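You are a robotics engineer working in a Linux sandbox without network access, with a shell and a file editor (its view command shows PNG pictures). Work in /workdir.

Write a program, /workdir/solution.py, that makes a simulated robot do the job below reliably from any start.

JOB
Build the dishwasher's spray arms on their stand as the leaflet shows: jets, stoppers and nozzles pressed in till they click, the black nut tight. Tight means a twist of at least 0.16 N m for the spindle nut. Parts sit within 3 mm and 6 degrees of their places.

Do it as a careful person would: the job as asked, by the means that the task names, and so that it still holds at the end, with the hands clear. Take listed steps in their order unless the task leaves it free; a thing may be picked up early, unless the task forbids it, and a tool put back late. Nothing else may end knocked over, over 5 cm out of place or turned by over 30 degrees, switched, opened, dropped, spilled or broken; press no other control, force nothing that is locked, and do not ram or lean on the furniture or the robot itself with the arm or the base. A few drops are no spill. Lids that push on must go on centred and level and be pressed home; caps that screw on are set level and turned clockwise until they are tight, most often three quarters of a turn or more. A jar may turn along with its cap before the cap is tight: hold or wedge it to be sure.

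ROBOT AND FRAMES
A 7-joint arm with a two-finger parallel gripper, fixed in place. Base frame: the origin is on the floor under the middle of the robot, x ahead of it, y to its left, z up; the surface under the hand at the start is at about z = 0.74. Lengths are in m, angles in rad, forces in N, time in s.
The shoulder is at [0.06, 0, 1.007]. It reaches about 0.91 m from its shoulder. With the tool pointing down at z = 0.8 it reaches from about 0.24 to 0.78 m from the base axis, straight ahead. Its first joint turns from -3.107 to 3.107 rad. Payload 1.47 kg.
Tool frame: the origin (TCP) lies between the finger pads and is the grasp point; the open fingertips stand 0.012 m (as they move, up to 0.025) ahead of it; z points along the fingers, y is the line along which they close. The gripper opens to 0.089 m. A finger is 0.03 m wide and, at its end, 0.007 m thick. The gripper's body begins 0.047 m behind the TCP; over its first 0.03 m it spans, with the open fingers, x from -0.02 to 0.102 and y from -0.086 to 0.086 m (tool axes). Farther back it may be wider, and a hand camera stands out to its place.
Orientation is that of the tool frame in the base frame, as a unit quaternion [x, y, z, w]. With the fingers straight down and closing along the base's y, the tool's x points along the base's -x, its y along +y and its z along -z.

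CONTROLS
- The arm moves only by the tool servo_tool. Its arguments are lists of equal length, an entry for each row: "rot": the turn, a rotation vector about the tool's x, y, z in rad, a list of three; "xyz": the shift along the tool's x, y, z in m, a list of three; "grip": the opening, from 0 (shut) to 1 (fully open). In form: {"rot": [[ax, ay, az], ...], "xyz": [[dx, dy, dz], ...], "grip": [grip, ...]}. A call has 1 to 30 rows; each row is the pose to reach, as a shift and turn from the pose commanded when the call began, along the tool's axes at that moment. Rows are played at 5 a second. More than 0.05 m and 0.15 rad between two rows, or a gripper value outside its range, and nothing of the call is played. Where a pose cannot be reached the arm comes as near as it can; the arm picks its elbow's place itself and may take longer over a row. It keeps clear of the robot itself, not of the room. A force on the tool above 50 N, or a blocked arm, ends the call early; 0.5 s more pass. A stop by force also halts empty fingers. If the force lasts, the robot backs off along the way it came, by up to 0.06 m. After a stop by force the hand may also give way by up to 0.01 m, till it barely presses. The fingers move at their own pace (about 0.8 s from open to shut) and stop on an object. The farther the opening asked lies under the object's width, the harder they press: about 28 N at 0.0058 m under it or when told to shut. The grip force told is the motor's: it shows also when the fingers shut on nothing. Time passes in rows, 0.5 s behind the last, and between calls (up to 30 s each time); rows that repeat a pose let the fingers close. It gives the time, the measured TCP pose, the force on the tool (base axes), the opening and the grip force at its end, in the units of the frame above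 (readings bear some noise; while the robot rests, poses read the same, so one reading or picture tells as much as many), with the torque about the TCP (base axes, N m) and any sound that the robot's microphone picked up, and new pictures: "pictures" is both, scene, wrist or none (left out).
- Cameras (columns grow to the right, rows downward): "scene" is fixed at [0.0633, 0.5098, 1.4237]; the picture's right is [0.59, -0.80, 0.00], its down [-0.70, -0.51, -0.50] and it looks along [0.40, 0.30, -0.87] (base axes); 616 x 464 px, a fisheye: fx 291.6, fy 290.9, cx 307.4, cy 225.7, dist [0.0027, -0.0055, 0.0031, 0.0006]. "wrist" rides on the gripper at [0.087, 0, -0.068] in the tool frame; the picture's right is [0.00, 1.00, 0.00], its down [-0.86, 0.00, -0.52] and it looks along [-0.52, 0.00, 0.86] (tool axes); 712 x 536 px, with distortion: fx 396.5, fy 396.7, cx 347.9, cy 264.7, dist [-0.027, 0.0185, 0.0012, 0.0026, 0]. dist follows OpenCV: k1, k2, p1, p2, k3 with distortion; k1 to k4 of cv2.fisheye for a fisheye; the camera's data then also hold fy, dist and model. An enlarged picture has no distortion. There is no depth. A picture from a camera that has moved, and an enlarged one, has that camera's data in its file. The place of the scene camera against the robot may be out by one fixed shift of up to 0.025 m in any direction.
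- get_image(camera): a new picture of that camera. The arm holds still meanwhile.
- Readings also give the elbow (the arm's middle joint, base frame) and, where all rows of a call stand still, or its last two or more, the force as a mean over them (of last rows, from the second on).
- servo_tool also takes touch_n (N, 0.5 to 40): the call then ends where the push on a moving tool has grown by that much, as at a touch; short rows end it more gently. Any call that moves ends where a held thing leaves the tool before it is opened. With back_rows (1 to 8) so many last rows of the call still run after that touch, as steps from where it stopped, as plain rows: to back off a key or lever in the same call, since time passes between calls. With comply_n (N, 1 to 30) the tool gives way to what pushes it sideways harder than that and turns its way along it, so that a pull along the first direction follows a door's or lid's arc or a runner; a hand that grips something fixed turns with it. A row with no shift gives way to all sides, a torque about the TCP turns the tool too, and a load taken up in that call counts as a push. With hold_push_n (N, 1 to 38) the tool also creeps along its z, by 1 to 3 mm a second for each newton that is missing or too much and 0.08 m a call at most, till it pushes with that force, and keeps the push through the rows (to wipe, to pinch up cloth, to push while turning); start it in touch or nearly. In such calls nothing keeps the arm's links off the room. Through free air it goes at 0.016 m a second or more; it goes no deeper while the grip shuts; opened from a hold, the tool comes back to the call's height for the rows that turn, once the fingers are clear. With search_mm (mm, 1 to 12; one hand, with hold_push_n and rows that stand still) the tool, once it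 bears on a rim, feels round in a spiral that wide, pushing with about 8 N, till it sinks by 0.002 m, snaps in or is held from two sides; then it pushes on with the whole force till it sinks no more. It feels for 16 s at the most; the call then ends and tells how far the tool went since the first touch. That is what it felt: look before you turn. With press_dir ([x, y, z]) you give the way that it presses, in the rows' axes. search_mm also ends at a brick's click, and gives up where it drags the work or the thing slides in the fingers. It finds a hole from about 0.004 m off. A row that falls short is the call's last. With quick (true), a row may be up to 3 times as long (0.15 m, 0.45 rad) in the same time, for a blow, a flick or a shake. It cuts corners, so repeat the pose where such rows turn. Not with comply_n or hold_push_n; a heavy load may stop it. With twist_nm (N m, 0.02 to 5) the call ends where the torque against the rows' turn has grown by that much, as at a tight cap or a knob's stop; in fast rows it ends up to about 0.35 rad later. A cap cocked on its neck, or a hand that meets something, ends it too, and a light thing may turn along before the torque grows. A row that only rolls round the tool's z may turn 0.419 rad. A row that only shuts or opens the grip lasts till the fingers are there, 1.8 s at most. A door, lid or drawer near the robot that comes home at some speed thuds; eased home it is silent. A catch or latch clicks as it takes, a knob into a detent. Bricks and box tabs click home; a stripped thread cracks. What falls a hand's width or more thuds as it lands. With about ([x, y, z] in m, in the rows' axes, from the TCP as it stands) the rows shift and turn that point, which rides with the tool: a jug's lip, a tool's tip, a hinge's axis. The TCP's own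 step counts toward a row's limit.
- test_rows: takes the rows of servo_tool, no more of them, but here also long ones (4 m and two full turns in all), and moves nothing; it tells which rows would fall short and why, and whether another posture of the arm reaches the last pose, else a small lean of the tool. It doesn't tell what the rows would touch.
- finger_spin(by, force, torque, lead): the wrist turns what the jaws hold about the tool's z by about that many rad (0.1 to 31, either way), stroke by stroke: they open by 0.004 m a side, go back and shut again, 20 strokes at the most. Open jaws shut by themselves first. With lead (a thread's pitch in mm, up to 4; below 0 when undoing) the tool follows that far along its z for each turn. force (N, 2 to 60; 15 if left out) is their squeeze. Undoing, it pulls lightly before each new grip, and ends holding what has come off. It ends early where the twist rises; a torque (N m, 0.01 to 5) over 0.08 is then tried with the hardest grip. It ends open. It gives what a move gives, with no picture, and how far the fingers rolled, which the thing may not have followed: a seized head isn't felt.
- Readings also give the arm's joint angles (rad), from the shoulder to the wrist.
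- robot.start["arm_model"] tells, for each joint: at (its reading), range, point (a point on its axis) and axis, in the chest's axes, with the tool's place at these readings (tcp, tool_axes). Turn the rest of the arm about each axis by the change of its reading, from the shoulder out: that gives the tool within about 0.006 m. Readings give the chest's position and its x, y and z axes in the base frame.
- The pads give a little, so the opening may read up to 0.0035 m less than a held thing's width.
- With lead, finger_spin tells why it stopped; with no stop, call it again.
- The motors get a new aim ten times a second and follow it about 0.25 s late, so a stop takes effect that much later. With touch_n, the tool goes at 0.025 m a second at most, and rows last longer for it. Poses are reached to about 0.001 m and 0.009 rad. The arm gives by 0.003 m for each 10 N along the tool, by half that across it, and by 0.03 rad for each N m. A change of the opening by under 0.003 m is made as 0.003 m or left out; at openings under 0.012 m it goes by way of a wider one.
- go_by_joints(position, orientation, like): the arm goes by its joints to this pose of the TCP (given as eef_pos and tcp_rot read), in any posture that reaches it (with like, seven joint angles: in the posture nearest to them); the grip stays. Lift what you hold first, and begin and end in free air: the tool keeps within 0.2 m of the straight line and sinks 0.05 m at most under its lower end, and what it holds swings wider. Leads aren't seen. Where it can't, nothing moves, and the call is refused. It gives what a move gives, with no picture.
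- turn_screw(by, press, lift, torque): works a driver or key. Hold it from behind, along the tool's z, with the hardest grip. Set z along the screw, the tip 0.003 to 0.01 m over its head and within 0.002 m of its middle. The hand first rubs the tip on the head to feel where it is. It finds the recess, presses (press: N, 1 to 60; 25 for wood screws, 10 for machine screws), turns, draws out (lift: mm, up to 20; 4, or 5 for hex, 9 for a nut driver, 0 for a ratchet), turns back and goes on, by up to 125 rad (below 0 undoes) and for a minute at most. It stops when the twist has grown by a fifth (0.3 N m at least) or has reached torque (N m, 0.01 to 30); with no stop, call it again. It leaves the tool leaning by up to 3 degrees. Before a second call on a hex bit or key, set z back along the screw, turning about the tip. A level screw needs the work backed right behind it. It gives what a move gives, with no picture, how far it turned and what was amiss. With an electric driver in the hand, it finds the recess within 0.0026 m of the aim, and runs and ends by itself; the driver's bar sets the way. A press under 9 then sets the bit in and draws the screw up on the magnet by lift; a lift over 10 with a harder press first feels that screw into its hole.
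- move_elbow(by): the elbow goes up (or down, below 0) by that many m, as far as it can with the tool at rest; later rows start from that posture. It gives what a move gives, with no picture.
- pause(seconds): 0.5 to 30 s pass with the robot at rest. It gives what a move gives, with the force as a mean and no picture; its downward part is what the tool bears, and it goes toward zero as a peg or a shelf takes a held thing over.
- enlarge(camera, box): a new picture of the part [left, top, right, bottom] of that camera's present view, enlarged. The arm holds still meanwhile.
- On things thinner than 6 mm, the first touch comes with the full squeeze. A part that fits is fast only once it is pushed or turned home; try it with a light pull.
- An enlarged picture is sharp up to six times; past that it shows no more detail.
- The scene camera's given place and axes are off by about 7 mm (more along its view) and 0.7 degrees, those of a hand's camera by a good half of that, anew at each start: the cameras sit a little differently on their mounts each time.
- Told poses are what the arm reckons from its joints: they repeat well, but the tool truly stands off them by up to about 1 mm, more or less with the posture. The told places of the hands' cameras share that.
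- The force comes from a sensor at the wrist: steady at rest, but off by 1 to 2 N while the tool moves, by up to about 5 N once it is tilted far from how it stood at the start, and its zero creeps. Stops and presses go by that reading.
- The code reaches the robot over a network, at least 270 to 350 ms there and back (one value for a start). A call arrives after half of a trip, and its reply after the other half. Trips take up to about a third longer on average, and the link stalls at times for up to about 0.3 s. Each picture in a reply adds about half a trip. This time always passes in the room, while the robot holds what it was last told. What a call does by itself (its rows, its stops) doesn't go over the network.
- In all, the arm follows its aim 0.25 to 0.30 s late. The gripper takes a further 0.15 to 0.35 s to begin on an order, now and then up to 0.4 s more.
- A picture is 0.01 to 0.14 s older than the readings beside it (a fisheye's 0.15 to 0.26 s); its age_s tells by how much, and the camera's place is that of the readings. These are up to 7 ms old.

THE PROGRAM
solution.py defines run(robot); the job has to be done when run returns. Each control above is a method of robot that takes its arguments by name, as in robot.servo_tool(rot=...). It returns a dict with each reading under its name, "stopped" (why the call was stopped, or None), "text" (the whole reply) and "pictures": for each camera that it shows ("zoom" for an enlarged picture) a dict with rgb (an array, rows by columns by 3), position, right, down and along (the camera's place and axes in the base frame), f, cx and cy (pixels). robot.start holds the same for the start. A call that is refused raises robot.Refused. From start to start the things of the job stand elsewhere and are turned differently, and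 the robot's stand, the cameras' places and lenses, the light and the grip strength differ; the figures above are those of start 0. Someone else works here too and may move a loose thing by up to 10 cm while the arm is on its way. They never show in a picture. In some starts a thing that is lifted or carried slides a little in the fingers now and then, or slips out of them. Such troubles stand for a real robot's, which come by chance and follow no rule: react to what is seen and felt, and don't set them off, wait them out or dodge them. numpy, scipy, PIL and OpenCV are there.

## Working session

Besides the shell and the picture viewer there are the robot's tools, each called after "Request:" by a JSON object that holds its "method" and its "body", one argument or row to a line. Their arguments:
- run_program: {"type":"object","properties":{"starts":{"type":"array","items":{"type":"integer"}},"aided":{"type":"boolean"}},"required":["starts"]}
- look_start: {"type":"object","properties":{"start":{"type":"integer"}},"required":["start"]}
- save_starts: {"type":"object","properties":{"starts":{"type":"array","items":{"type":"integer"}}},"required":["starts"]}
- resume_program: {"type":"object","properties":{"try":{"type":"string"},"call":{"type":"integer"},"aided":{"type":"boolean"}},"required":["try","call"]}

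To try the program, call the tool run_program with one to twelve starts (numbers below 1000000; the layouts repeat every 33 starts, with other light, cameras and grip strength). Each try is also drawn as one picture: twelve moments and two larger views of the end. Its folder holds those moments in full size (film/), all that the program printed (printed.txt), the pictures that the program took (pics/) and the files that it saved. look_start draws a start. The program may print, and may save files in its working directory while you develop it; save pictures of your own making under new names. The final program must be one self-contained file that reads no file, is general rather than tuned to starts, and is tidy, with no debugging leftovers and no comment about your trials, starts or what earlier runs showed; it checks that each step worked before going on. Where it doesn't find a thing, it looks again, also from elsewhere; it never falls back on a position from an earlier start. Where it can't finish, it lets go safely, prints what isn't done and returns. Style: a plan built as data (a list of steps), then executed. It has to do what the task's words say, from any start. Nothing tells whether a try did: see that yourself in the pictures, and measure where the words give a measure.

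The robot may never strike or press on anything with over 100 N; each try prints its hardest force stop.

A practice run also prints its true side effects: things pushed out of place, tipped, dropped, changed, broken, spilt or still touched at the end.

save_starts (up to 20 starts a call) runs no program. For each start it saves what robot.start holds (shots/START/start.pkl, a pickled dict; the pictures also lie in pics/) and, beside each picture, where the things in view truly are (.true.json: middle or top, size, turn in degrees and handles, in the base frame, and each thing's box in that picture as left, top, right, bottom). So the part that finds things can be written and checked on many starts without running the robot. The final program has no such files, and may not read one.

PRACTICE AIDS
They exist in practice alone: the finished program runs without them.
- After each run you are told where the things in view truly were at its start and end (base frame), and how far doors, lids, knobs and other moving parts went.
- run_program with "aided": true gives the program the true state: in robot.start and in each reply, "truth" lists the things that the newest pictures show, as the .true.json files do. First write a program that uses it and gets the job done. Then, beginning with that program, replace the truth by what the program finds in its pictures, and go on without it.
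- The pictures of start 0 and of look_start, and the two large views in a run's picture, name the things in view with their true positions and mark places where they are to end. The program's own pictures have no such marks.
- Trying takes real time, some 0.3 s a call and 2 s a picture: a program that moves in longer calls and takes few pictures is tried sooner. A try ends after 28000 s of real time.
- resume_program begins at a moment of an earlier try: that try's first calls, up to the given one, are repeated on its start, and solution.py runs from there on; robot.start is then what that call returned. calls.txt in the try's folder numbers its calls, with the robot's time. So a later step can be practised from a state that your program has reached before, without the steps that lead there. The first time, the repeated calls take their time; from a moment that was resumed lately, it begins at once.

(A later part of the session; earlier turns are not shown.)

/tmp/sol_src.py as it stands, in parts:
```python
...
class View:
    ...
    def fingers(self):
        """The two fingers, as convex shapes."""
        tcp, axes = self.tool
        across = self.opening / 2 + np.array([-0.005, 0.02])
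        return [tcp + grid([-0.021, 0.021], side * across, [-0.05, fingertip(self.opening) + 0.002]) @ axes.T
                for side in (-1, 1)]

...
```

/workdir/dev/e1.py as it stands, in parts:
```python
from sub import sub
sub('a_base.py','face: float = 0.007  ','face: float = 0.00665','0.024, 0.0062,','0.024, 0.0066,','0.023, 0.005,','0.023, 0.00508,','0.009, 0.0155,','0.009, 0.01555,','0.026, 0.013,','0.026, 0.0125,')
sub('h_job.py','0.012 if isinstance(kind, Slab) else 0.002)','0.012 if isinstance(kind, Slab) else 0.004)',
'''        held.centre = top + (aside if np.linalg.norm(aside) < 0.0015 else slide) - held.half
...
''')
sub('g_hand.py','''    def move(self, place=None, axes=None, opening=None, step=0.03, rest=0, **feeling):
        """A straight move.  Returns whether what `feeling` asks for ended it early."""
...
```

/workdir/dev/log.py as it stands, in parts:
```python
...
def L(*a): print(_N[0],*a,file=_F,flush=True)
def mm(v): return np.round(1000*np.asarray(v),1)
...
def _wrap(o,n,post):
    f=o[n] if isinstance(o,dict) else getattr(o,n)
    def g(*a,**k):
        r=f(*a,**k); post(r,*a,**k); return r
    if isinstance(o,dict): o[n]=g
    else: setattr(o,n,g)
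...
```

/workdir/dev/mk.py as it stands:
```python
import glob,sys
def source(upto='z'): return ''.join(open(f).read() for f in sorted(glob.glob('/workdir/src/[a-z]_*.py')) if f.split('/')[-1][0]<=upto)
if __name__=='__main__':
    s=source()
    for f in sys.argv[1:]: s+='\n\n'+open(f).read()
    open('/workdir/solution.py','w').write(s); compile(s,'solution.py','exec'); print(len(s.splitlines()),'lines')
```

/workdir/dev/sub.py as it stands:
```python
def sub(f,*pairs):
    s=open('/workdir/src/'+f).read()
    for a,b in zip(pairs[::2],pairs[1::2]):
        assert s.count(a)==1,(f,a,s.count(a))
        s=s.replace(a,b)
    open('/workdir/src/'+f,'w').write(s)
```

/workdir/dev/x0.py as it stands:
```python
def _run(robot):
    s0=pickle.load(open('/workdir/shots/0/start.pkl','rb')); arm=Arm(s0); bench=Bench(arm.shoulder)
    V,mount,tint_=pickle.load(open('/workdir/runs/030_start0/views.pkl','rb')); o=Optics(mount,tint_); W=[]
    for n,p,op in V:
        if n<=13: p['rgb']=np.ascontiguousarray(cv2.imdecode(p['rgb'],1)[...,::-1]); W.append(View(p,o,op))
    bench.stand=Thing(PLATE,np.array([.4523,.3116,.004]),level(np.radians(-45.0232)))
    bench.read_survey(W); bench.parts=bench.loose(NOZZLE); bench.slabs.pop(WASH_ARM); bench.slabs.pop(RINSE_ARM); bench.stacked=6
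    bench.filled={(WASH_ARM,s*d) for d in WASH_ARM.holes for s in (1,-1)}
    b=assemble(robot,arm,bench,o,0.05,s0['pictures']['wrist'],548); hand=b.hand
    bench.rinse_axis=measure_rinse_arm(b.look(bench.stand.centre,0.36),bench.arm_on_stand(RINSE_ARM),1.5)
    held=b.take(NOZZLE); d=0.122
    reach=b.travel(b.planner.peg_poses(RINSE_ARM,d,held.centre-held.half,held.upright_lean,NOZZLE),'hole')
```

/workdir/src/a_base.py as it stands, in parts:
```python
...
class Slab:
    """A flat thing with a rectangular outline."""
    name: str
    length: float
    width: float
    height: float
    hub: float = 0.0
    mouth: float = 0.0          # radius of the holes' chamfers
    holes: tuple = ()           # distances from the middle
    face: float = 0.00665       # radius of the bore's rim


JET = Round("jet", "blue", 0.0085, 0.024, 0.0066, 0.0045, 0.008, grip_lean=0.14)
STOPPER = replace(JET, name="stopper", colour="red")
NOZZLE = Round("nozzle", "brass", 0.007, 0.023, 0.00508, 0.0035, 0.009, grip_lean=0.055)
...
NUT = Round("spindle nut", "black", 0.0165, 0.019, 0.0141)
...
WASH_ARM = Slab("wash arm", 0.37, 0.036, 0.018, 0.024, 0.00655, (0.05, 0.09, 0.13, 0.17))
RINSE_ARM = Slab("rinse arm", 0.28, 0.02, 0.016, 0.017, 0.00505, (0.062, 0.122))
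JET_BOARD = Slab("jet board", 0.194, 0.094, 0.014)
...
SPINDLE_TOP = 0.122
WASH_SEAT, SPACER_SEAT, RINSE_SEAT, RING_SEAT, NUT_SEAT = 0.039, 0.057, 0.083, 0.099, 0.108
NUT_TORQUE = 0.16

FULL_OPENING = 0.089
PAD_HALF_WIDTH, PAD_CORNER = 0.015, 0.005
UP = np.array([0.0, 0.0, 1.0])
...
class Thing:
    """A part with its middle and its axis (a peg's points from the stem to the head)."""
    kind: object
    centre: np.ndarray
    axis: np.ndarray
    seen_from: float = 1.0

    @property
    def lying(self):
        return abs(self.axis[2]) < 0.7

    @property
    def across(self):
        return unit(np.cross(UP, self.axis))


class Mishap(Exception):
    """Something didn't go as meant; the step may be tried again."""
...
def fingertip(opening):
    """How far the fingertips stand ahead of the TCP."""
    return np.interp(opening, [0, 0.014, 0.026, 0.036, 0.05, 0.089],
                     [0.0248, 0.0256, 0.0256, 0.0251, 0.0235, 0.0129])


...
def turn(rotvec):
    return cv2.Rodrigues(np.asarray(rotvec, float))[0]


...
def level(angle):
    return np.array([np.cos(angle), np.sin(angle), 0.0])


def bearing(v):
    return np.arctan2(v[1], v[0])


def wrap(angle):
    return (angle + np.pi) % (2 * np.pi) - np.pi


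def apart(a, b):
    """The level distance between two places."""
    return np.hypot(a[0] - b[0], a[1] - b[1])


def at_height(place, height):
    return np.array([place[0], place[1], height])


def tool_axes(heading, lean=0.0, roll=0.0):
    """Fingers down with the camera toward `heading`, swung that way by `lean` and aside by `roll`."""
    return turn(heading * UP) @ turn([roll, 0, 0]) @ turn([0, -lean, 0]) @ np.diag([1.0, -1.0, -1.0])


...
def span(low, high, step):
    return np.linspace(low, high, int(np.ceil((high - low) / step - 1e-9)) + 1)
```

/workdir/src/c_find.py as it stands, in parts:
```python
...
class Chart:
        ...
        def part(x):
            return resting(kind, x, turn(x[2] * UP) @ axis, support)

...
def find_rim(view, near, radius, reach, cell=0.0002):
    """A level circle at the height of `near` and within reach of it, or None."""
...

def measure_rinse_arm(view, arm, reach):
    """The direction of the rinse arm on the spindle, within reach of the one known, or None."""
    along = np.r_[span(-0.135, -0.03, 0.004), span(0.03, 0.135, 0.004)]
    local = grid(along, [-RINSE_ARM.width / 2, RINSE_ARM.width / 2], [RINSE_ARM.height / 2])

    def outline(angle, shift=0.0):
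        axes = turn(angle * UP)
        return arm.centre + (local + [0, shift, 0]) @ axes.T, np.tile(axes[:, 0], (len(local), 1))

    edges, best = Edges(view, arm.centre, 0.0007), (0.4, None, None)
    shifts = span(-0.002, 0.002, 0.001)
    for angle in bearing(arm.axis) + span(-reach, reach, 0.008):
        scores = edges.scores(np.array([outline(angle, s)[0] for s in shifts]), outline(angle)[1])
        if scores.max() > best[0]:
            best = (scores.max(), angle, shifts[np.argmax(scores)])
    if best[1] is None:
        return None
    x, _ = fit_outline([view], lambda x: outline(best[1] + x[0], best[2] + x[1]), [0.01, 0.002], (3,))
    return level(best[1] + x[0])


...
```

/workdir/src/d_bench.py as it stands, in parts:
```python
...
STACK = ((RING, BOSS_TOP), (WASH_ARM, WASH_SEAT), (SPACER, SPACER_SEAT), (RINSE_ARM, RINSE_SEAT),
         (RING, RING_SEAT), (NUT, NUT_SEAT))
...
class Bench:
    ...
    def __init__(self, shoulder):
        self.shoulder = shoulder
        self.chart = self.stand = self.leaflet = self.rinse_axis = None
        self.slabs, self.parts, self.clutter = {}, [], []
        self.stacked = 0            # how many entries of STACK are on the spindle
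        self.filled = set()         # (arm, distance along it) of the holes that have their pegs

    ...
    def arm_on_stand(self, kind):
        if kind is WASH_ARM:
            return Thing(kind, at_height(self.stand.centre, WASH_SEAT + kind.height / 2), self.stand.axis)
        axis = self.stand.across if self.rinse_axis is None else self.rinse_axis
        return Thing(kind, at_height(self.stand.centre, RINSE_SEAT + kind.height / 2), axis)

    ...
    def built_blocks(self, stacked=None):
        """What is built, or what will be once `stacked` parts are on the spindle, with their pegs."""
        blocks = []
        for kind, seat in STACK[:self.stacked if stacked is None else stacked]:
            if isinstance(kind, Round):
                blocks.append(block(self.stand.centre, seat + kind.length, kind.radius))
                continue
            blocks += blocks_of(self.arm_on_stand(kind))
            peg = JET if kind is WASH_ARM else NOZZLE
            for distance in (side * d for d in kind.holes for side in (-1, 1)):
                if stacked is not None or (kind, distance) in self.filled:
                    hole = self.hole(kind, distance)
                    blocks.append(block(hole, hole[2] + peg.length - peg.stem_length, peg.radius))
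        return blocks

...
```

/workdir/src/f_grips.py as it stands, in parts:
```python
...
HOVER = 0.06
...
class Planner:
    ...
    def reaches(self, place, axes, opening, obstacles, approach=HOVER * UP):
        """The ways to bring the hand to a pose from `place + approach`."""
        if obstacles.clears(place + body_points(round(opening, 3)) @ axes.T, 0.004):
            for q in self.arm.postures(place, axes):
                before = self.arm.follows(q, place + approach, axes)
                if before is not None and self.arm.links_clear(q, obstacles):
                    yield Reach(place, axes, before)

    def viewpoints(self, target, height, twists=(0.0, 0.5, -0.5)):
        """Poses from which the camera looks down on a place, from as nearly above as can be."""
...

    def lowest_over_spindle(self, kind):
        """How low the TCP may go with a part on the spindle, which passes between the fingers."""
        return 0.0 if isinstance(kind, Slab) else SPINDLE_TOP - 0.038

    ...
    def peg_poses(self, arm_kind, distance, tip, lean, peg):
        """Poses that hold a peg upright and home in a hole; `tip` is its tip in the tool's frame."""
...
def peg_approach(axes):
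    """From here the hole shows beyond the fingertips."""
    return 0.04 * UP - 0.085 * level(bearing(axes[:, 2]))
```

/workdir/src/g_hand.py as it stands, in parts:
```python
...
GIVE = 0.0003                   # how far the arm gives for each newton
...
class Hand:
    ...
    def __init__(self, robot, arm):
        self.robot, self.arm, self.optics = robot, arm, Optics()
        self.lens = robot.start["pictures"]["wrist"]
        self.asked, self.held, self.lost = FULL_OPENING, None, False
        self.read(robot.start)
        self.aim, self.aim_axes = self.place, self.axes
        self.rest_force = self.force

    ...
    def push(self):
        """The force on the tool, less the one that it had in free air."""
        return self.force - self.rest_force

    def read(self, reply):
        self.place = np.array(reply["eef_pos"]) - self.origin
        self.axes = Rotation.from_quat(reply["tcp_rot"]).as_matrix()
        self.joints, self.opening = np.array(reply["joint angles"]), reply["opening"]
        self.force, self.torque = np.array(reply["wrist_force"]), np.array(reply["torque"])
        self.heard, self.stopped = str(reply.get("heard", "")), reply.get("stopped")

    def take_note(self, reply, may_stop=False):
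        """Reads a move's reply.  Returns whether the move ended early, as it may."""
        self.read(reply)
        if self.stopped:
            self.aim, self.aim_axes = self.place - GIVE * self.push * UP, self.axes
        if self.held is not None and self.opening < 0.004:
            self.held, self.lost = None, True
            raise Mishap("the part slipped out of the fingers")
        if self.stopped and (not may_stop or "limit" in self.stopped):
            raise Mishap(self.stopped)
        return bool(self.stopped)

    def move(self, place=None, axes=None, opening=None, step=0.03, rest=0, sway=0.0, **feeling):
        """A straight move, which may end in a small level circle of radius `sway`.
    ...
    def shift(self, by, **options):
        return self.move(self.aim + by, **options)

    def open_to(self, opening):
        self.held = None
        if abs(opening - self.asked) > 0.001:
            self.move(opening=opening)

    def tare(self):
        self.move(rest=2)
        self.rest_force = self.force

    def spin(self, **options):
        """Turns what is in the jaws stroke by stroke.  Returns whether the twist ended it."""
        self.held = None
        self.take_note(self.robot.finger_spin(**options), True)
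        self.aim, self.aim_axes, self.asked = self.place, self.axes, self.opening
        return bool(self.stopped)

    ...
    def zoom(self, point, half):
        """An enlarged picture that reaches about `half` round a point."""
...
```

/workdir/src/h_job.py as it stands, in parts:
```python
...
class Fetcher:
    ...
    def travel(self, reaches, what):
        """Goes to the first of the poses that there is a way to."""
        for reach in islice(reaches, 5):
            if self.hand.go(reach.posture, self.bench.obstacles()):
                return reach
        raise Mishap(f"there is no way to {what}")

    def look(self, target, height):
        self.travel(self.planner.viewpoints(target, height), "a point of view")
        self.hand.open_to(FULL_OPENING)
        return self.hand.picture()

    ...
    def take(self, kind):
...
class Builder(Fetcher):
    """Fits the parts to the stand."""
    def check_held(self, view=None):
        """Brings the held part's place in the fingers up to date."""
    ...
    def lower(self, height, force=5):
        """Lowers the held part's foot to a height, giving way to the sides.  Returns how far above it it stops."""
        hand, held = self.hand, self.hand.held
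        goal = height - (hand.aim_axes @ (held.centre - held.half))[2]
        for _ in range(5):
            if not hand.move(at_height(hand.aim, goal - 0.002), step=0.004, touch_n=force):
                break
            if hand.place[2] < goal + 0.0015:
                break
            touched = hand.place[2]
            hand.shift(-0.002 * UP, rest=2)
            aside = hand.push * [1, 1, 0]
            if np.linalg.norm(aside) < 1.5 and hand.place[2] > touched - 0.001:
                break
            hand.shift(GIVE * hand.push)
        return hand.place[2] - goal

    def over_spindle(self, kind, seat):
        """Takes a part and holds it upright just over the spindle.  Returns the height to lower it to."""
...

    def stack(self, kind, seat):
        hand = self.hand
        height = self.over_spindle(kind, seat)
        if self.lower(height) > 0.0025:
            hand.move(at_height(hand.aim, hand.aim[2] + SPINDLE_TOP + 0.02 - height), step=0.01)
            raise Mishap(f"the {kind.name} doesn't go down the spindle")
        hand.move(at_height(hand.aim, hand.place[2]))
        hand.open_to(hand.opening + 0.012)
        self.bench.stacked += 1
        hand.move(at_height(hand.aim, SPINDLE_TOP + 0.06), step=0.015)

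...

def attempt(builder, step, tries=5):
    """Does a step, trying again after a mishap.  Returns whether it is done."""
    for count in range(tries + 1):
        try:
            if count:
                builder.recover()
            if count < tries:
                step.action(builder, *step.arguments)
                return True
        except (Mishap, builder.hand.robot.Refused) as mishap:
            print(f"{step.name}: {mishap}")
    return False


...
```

```bash
cd /workdir/dev; cat > e2.py <<'EOF'
from sub import sub
sub('a_base.py','''    face: float = 0.00665       # radius of the bore's rim
''' if False else '''# radius of the bore's rim
''','''# radius of the bore's rim
    tipping: float = 0.0        # how far an arm tips on the spindle under a light push
''','(0.062, 0.122))','(0.062, 0.122), tipping=0.07)')
sub('g_hand.py','self.asked, self.held, self.lost = FULL_OPENING, None, False','self.asked, self.held, self.lost, self.clicks = FULL_OPENING, None, False, 0',
'''        self.heard, self.stopped = str(reply.get("heard", "")), reply.get("stopped")
''','''        self.stopped = reply.get("stopped") or ""
        self.clicks += any(sound in str(reply.get("heard", "")) for sound in ("snap", "click"))
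''',
'if self.held is not None and self.opening < 0.004:','if self.held is not None and (self.opening < 0.004 or "left the tool" in self.stopped):')
sub('f_grips.py','''    def lowest_over_spindle(self, kind):''','''    def from_above(self, point, headings, opening=0.0):
        """Poses with the fingertips straight down at a point."""
        obstacles = self.bench.obstacles()
        for heading in sorted(headings, key=lambda heading: abs(wrap(heading - self.outward(point)))):
            yield from self.reaches(point + fingertip(opening) * UP, tool_axes(heading), opening, obstacles)

    def lowest_over_spindle(self, kind):''')
s=open('/workdir/src/h_job.py').read()
i,j=s.index('    def stack(self, kind, seat):'),s.index('def attempt(')
s=s[:i]+'''    def stack(self, index):
        """Puts a part of the stack over the spindle and lowers it to its seat."""
        hand, bench, (kind, seat) = self.hand, self.bench, STACK[index]
        if bench.stacked == index:
            height = self.over_spindle(kind, seat + (NUT_TRAVEL if kind is NUT else 0.0))
            if self.lower(height) > 0.0025:
                hand.move(at_height(hand.aim, hand.aim[2] + SPINDLE_TOP + 0.02 - height), step=0.01)
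                raise Mishap(f"the {kind.name} doesn't go down the spindle")
            hand.move(at_height(hand.aim, hand.place[2]))
            bench.stacked += 1
            hand.open_to(hand.opening + 0.012)
            hand.move(at_height(hand.aim, SPINDLE_TOP + 0.06), step=0.015)
        if index == 0:
            self.check_seated(kind, seat)

    def check_seated(self, kind, seat):
        """Looks whether a part that the fingers couldn't follow has slid down to its seat."""
        top = at_height(self.bench.stand.centre, seat + kind.length)
        for twist in (None, 1.0, -1.0, 0.0):
            if twist is not None:
                self.travel(self.planner.viewpoints(top + 0.05 * self.bench.stand.axis, 0.25, [twist]), "the spindle")
            rim = find_rim(self.hand.zoom(top, 0.03), top, kind.face, 0.002)
            if rim is not None and apart(rim, top) < 0.0025:
                return
        raise Mishap(f"the {kind.name} isn't on its seat")

    def feel_nut(self):
        """How far the nut stands over its seat, felt with the shut fingers."""
        hand, top = self.hand, at_height(self.bench.stand.centre, NUT_SEAT + NUT.length)
        reach = self.travel(self.planner.from_above(top, self.planner.headings(top)), "the nut")
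        hand.move(reach.place + 0.02 * UP, opening=0.0, step=0.01)
        if not hand.move(reach.place - 0.003 * UP, step=0.004, touch_n=3):
            raise Mishap("the nut isn't on the spindle")
        rise = hand.place[2] - reach.place[2]
        hand.move(reach.place + 0.02 * UP, reach.axes)
        return rise

    def tighten_nut(self):
        hand, rise = self.hand, self.feel_nut()
        hand.open_to(2 * NUT.radius + 0.012)
        hand.move(at_height(hand.aim, NUT_SEAT + rise + 0.005 + fingertip(2 * NUT.radius)), step=0.01)
        for _ in range(1 + int(rise / 0.0033)):
            if hand.spin(by=14, force=15, torque=0.25, lead=1.5):
                break
        hand.move(opening=0.0, rest=2)
        free = hand.torque[2]
        for _ in range(25):
            hand.move(axes=hand.aim_axes @ turn([0, 0, 0.012]), rest=2)
            tight = hand.torque[2] - free > NUT_TORQUE + 0.08
            if tight:
                break
        hand.open_to(0.05)
        hand.shift(HOVER * UP, step=0.015)
        if not tight or self.feel_nut() > 0.0025:
            raise Mishap("the nut isn't tight on its seat")

    def square_rinse_arm(self, tolerance):
        """Turns the rinse arm till it lies crosswise."""
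        hand, bench = self.hand, self.bench
        for _ in range(7):
            arm = bench.arm_on_stand(RINSE_ARM)
            axis = measure_rinse_arm(self.look(arm.centre, 0.38), arm)
            if axis is None:
                raise Mishap("the rinse arm isn't to be seen")
            bench.rinse_axis = axis
            off = wrap(2 * (bearing(bench.stand.across) - bearing(axis))) / 2
            if abs(off) < tolerance:
                return
            ends = [at_height(arm.centre + side * np.mean(RINSE_ARM.holes) * axis, RINSE_SEAT + 0.004)
                    for side in (-1, 1)]
            reach = self.travel((reach for end in ends for reach in self.planner.from_above(
                end, [bearing(axis), bearing(-axis)], 0.04)), "the rinse arm")
            hand.open_to(0.04)
            hand.move(reach.place, step=0.015)
            hand.open_to(RINSE_ARM.width + 0.0015)
            for angle in np.linspace(0, np.clip(off, -0.45, 0.45), 4)[1:]:
                swing = turn(angle * UP)
                hand.move(arm.centre + swing @ (reach.place - arm.centre), swing @ reach.axes, step=0.003)
            bench.rinse_axis = swing @ axis
            hand.open_to(0.04)
            hand.shift(HOVER * UP, step=0.015)
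        raise Mishap("the rinse arm doesn't stay crosswise")

    def aim_peg(self, reach, arm_kind, distance):
        """Brings the held peg over its hole.  Returns the hole's place."""
        hand, held = self.hand, self.hand.held
        hole = self.bench.hole(arm_kind, distance)
        hole = find_rim(hand.zoom(hole, 0.03), hole, arm_kind.mouth, 0.012 if arm_kind.tipping else 0.004)
        if hole is not None:
            hand.move(hole + 0.015 * UP - reach.axes @ held.foot, reach.axes)
            view = hand.zoom(hole + 0.018 * UP, 0.022)
            hole = find_rim(view, hole, arm_kind.mouth, 0.003)
            self.check_held(view)
        if hole is None:
            raise Mishap("the hole isn't to be seen")
        if -held.foot[0] - PAD_HALF_WIDTH < held.part.kind.stem_length - 0.002:
            raise Mishap(f"the {held.part.kind.name} has slid too far into the fingers")
        return hole

    def bear_down(self, force):
        for _ in range(6):
            if self.hand.push[2] > force:
                return
            self.hand.shift(-0.001 * UP, rest=2)

    def press(self, travel, force):
        """Pushes down till there is a click, easing whatever binds.  Returns whether there was one."""
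        hand, clicks, floor = self.hand, self.hand.clicks, self.hand.place[2] - travel
        while hand.clicks == clicks:
            if hand.push[2] > force or hand.place[2] < floor:
                return False
            hand.shift(GIVE / 2 * hand.push * [1, 1, 0] - 0.002 * UP, rest=2, sway=SWAY[0])
        return True

    def insert_peg(self, hole, upright, arm_kind):
        """Leads the held peg into the hole and presses it.  Returns whether it clicked.

        An arm that tips would swing away from a touch on the hole's edge, so there the peg is set
        down beside the hole, leaning as the arm will, and is slid in.
        """
        hand, outward = self.hand, level(bearing(hole - self.bench.stand.centre))
        sink = arm_kind.tipping * apart(hole, self.bench.stand.centre)
        axes = turn(arm_kind.tipping * np.cross(UP, outward)) @ upright
        mouth, beside = hole - axes @ hand.held.foot, -0.006 * outward * bool(sink)
        hand.move(mouth + beside + 0.004 * UP, axes)
        hand.tare()
        if sink:
            hand.move(mouth + beside - (sink + 0.0015) * UP, step=0.002, rest=2)
            self.bear_down(2.5)
            hand.shift(-beside - 0.001 * UP, step=0.001, rest=2)
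        else:
            hand.move(mouth - 0.004 * UP, step=0.003, rest=2)
        return self.press(0.014 if sink else 0.007, PRESS[0])

    def peg_depth(self, hole, arm_kind):
        """Eases the push and measures how deep the held peg is in the hole."""
        hand = self.hand
        for _ in range(5):
            if hand.push[2] > 5:
                hand.shift(GIVE * (hand.push - 3 * UP), rest=2)
        self.check_held()
        sink = arm_kind.tipping * apart(hole, self.bench.stand.centre)
        return hole[2] - sink - (hand.place + hand.axes @ hand.held.foot)[2]

    def set_peg(self, peg, arm_kind, distance):
        """Takes a peg and puts it into its hole, as far as the grip on it allows."""
        hand, bench = self.hand, self.bench
        held = self.take(peg)
        reach = self.travel(self.planner.peg_poses(arm_kind, distance, held.foot, held.upright_lean, peg), "the hole")
        for _ in range(3):
            hole = self.aim_peg(reach, arm_kind, distance)
            upright = tool_axes(bearing(reach.axes[:, 2]), held.upright_lean)
            clicked = self.insert_peg(hole, upright, arm_kind)
            depth = peg.stem_length if clicked else self.peg_depth(hole, arm_kind)
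            if depth > 0.004:
                break
            hand.move(at_height(hand.aim, reach.place[2] + 0.025), step=0.002)
            hand.move(reach.place + peg_approach(reach.axes), reach.axes)
        else:
            raise Mishap(f"the {peg.name} doesn't go into its hole")
        bench.pegs[arm_kind, distance] = clicked
        hand.move(hole - depth * UP - upright @ held.foot, upright, step=0.002, rest=2)
        hand.shift(GIVE / 2 * hand.push)
        hand.open_to(2 * peg.radius + 0.006)
        hand.shift(0.03 * UP, step=0.01)
        hand.shift(peg_approach(reach.axes) - 0.01 * UP)

    def press_home(self, peg, arm_kind, distance):
        """Presses a peg that stands in its hole with the shut fingertips."""
        hand, bench = self.hand, self.bench
        top = bench.hole(arm_kind, distance) + (peg.length - peg.stem_length) * UP
        outward, sink = level(bearing(top - bench.stand.centre)), arm_kind.tipping * abs(distance)
        headings = bearing(outward) + np.pi / 2 * np.arange(4)
        reach = self.travel(self.planner.from_above(top, headings), f"the {peg.name}")
        axes = turn(arm_kind.tipping * np.cross(UP, outward)) @ reach.axes
        place = top + 0.03 * arm_kind.tipping * outward - fingertip(0.0) * axes[:, 2]
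        hand.move(place + 0.012 * UP, axes, opening=0.0, step=0.01)
        hand.tare()
        hand.move(place + (0.002 - sink) * UP, step=0.002, rest=2)
        bench.pegs[arm_kind, distance] = self.press(0.008 + sink, 32)
        hand.move(place + 0.005 * UP, step=0.002)
        hand.shift(HOVER * UP)
        if not bench.pegs[arm_kind, distance]:
            raise Mishap(f"the {peg.name} doesn't click in")

    def fit_peg(self, peg, arm_kind, distance):
        for stage, due in ((self.set_peg, None), (self.press_home, False)):
            if self.bench.pegs.get((arm_kind, distance)) is due:
                if arm_kind is RINSE_ARM:
                    self.square_rinse_arm(0.1)
                stage(peg, arm_kind, distance)


# ---------------------------------------------------------------------------------------------
# The plan
# ---------------------------------------------------------------------------------------------

SWAY, PRESS = [0.0], [20]


@dataclass(frozen=True)
class Step:
    name: str
    action: object
    arguments: tuple = ()


def make_plan():
    def stacking(*indices):
        return [Step(f"put the {STACK[index][0].name} on the spindle", Builder.stack, (index,))
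                for index in indices]

    def pegs(peg, arm, distances):
        return [Step(f"press a {peg.name} into the {arm.name} at {side * distance:+.3f} m",
                     Builder.fit_peg, (peg, arm, side * distance))
                for distance in distances for side in (-1, 1)]

    return [Step("find the stand and the parts", Builder.find_stand),
            Step("clear the stand", Builder.clear_stand),
            *stacking(0, 1),
            *pegs(JET, WASH_ARM, WASH_ARM.holes[:-1]),
            *pegs(STOPPER, WASH_ARM, WASH_ARM.holes[-1:]),
            *stacking(2, 3, 4, 5),
            Step("tighten the nut", Builder.tighten_nut),
            *pegs(NOZZLE, RINSE_ARM, RINSE_ARM.holes),
            Step("leave the rinse arm crosswise", Builder.square_rinse_arm, (0.035,))]


'''+s[j:]
s=s.replace('held.centre - held.half','held.foot')
open('/workdir/src/h_job.py','w').write(s)
sub('g_hand.py','''    @property
    def upright_lean(self):''','''    @property
    def foot(self):
        return self.centre - self.half

    @property
    def upright_lean(self):''')
sub('h_job.py','hand.aim_axes @ (held.foot)','hand.aim_axes @ held.foot','axes @ (held.foot)','axes @ held.foot')
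sub('a_base.py','NUT_TORQUE = 0.16','NUT_TRAVEL, NUT_TORQUE = 0.0086, 0.16')
sub('d_bench.py','self.filled = set()         # (arm, distance along it) of the holes that have their pegs','self.pegs = {}              # for (arm, distance along it): whether the peg in that hole has clicked','in self.filled:','in self.pegs:')
sub('c_find.py','def measure_rinse_arm(view, arm, reach):\n    """The direction of the rinse arm on the spindle, within reach of the one known, or None."""','def measure_rinse_arm(view, arm):\n    """The direction of the rinse arm on the spindle, the one nearer to that known, or None."""','span(-reach, reach, 0.008)','span(-np.pi / 2, np.pi / 2, 0.008)')
EOF
python3 e2.py; grep -n "held.foot" ../src/h_job.py | head -30
sed -i 's/bench.filled={(WASH_ARM,s\*d) for/bench.pegs={(WASH_ARM,s*d):True for/' x0.py; head -9 x0.py > x4.py; cat x4.py | tail -3
```

```text
247:        goal = height - (hand.aim_axes @ held.foot)[2]
265:        reach = self.travel(self.planner.spindle_poses(kind, held.foot, seat), "the spindle")
268:        foot = axes @ held.foot
362:            hand.move(hole + 0.015 * UP - reach.axes @ held.foot, reach.axes)
368:        if -held.foot[0] - PAD_HALF_WIDTH < held.part.kind.stem_length - 0.002:
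396:        mouth, beside = hole - axes @ hand.held.foot, -0.006 * outward * bool(sink)
415:        return hole[2] - sink - (hand.place + hand.axes @ hand.held.foot)[2]
421:        reach = self.travel(self.planner.peg_poses(arm_kind, distance, held.foot, held.upright_lean, peg), "the hole")
434:        hand.move(hole - depth * UP - upright @ held.foot, upright, step=0.002, rest=2)
    bench.read_survey(W); bench.parts=bench.loose(NOZZLE); bench.slabs.pop(WASH_ARM); bench.slabs.pop(RINSE_ARM); bench.stacked=6
    bench.pegs={(WASH_ARM,s*d):True for d in WASH_ARM.holes for s in (1,-1)}
    b=assemble(robot,arm,bench,o,0.05,s0['pictures']['wrist'],548); hand=b.hand
```

```bash
cd /workdir/dev; cat >> x4.py <<'EOF'
    L('EXP nut',b.feel_nut())
    ax=bench.stand.axis; bench.rinse_axis=bench.stand.across; bench.stand.axis=turn(.4*UP)@ax; b.square_rinse_arm(.035); bench.stand.axis=ax
    for step,sw,pr in zip(make_plan()[-5:],(0,0,0,.0008,0),(20,8,20,9,0)):
        SWAY[0]=sw; PRESS[0]=pr; attempt(b,step)
_wrap(Builder,'peg_depth',lambda r,*a:L('  depth',mm(r)))
EOF
python3 mk.py log.py x4.py
```

```text
2165 lines
```

Request:
{"method": "resume_program", "body": {
  "try": "030_start0",
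  "call": 548
}}

```text
start 0: the program ran to its end; ended at 2284 s after 721 calls; force stops 0; side effects: none; picture: runs/034_start0/film.png
truly, at the start (base frame, m): bearing ring middle [0.57, 0.134, 0.744], turned 30.0 degrees; wash arm middle [0.553, 0.374, 0.749], turned 138.0 degrees; spacer middle [0.778, 0.053, 0.753], turned -165.0 degrees; rinse arm middle [0.358, 0.278, 0.748], turned -39.0 degrees; bearing ring middle [0.676, -0.085, 0.744], turned -159.0 degrees; wash jet middle [0.363, 0.656, 0.749], turned 111.0 degrees; wash jet middle [0.424, 0.636, 0.748], turned 148.0 degrees; wash jet middle [0.481, 0.358, 0.748], turned 26.0 degrees; wash jet middle [0.121, 0.415, 0.748], turned 146.0 degrees; wash jet middle [0.4, 0.37, 0.756], turned -100.0 degrees; wash jet middle [0.419, 0.544, 0.748], turned 75.0 degrees; flush stopper middle [0.208, 0.682, 0.748], turned -154.0 degrees; flush stopper middle [0.383, 0.452, 0.748], turned -178.0 degrees; rinse nozzle middle [0.721, -0.045, 0.747], turned 98.0 degrees; rinse nozzle middle [0.424, 0.099, 0.747], turned -21.0 degrees; rinse nozzle middle [0.73, 0.212, 0.747], turned -33.0 degrees
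truly, at the end (base frame, m): wash arm middle [0.452, 0.311, 0.788], turned -45.0 degrees; spacer middle [0.453, 0.311, 0.81], turned -130.0 degrees; rinse arm middle [0.452, 0.311, 0.831], turned -134.0 degrees; bearing ring middle [0.452, 0.311, 0.843], turned -107.0 degrees; wash jet middle [0.544, 0.219, 0.801], turned -145.0 degrees; wash jet middle [0.361, 0.403, 0.801], turned 158.0 degrees; wash jet middle [0.516, 0.247, 0.801], turned -95.0 degrees; wash jet middle [0.389, 0.375, 0.801], turned 178.0 degrees; wash jet middle [0.417, 0.346, 0.801], turned 163.0 degrees; wash jet middle [0.487, 0.275, 0.801], turned -101.0 degrees; flush stopper middle [0.572, 0.19, 0.801], turned -152.0 degrees; flush stopper middle [0.332, 0.431, 0.801], turned -170.0 degrees; rinse nozzle middle [0.424, 0.099, 0.747], turned -21.0 degrees; rinse nozzle middle [0.367, 0.224, 0.843], turned -42.0 degrees; rinse nozzle middle [0.537, 0.398, 0.842], turned 137.0 degrees; spindle nut middle [0.452, 0.311, 0.859], turned 30.0 degrees
press a nozzle into the rinse arm at -0.062 m: the nozzle has slid too far into the fingers
press a nozzle into the rinse arm at -0.062 m: the nozzle has slid too far into the fingers
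press a nozzle into the rinse arm at -0.062 m: the nozzle has slid too far into the fingers
press a nozzle into the rinse arm at -0.062 m: the nozzle has slid too far into the fingers
press a nozzle into the rinse arm at -0.062 m: the nozzle has slid too far into the fingers
press a nozzle into the rinse arm at +0.062 m: the nozzle doesn't go into its hole
press a nozzle into the rinse arm at +0.062 m: the nozzle doesn't go into its hole
press a nozzle into the rinse arm at +0.062 m: the nozzle doesn't go into its hole
press a nozzle into the rinse arm at +0.062 m: the nozzle doesn't go into its hole
press a nozzle into the rinse arm at +0.062 m: the nozzle doesn't go into its hole
```

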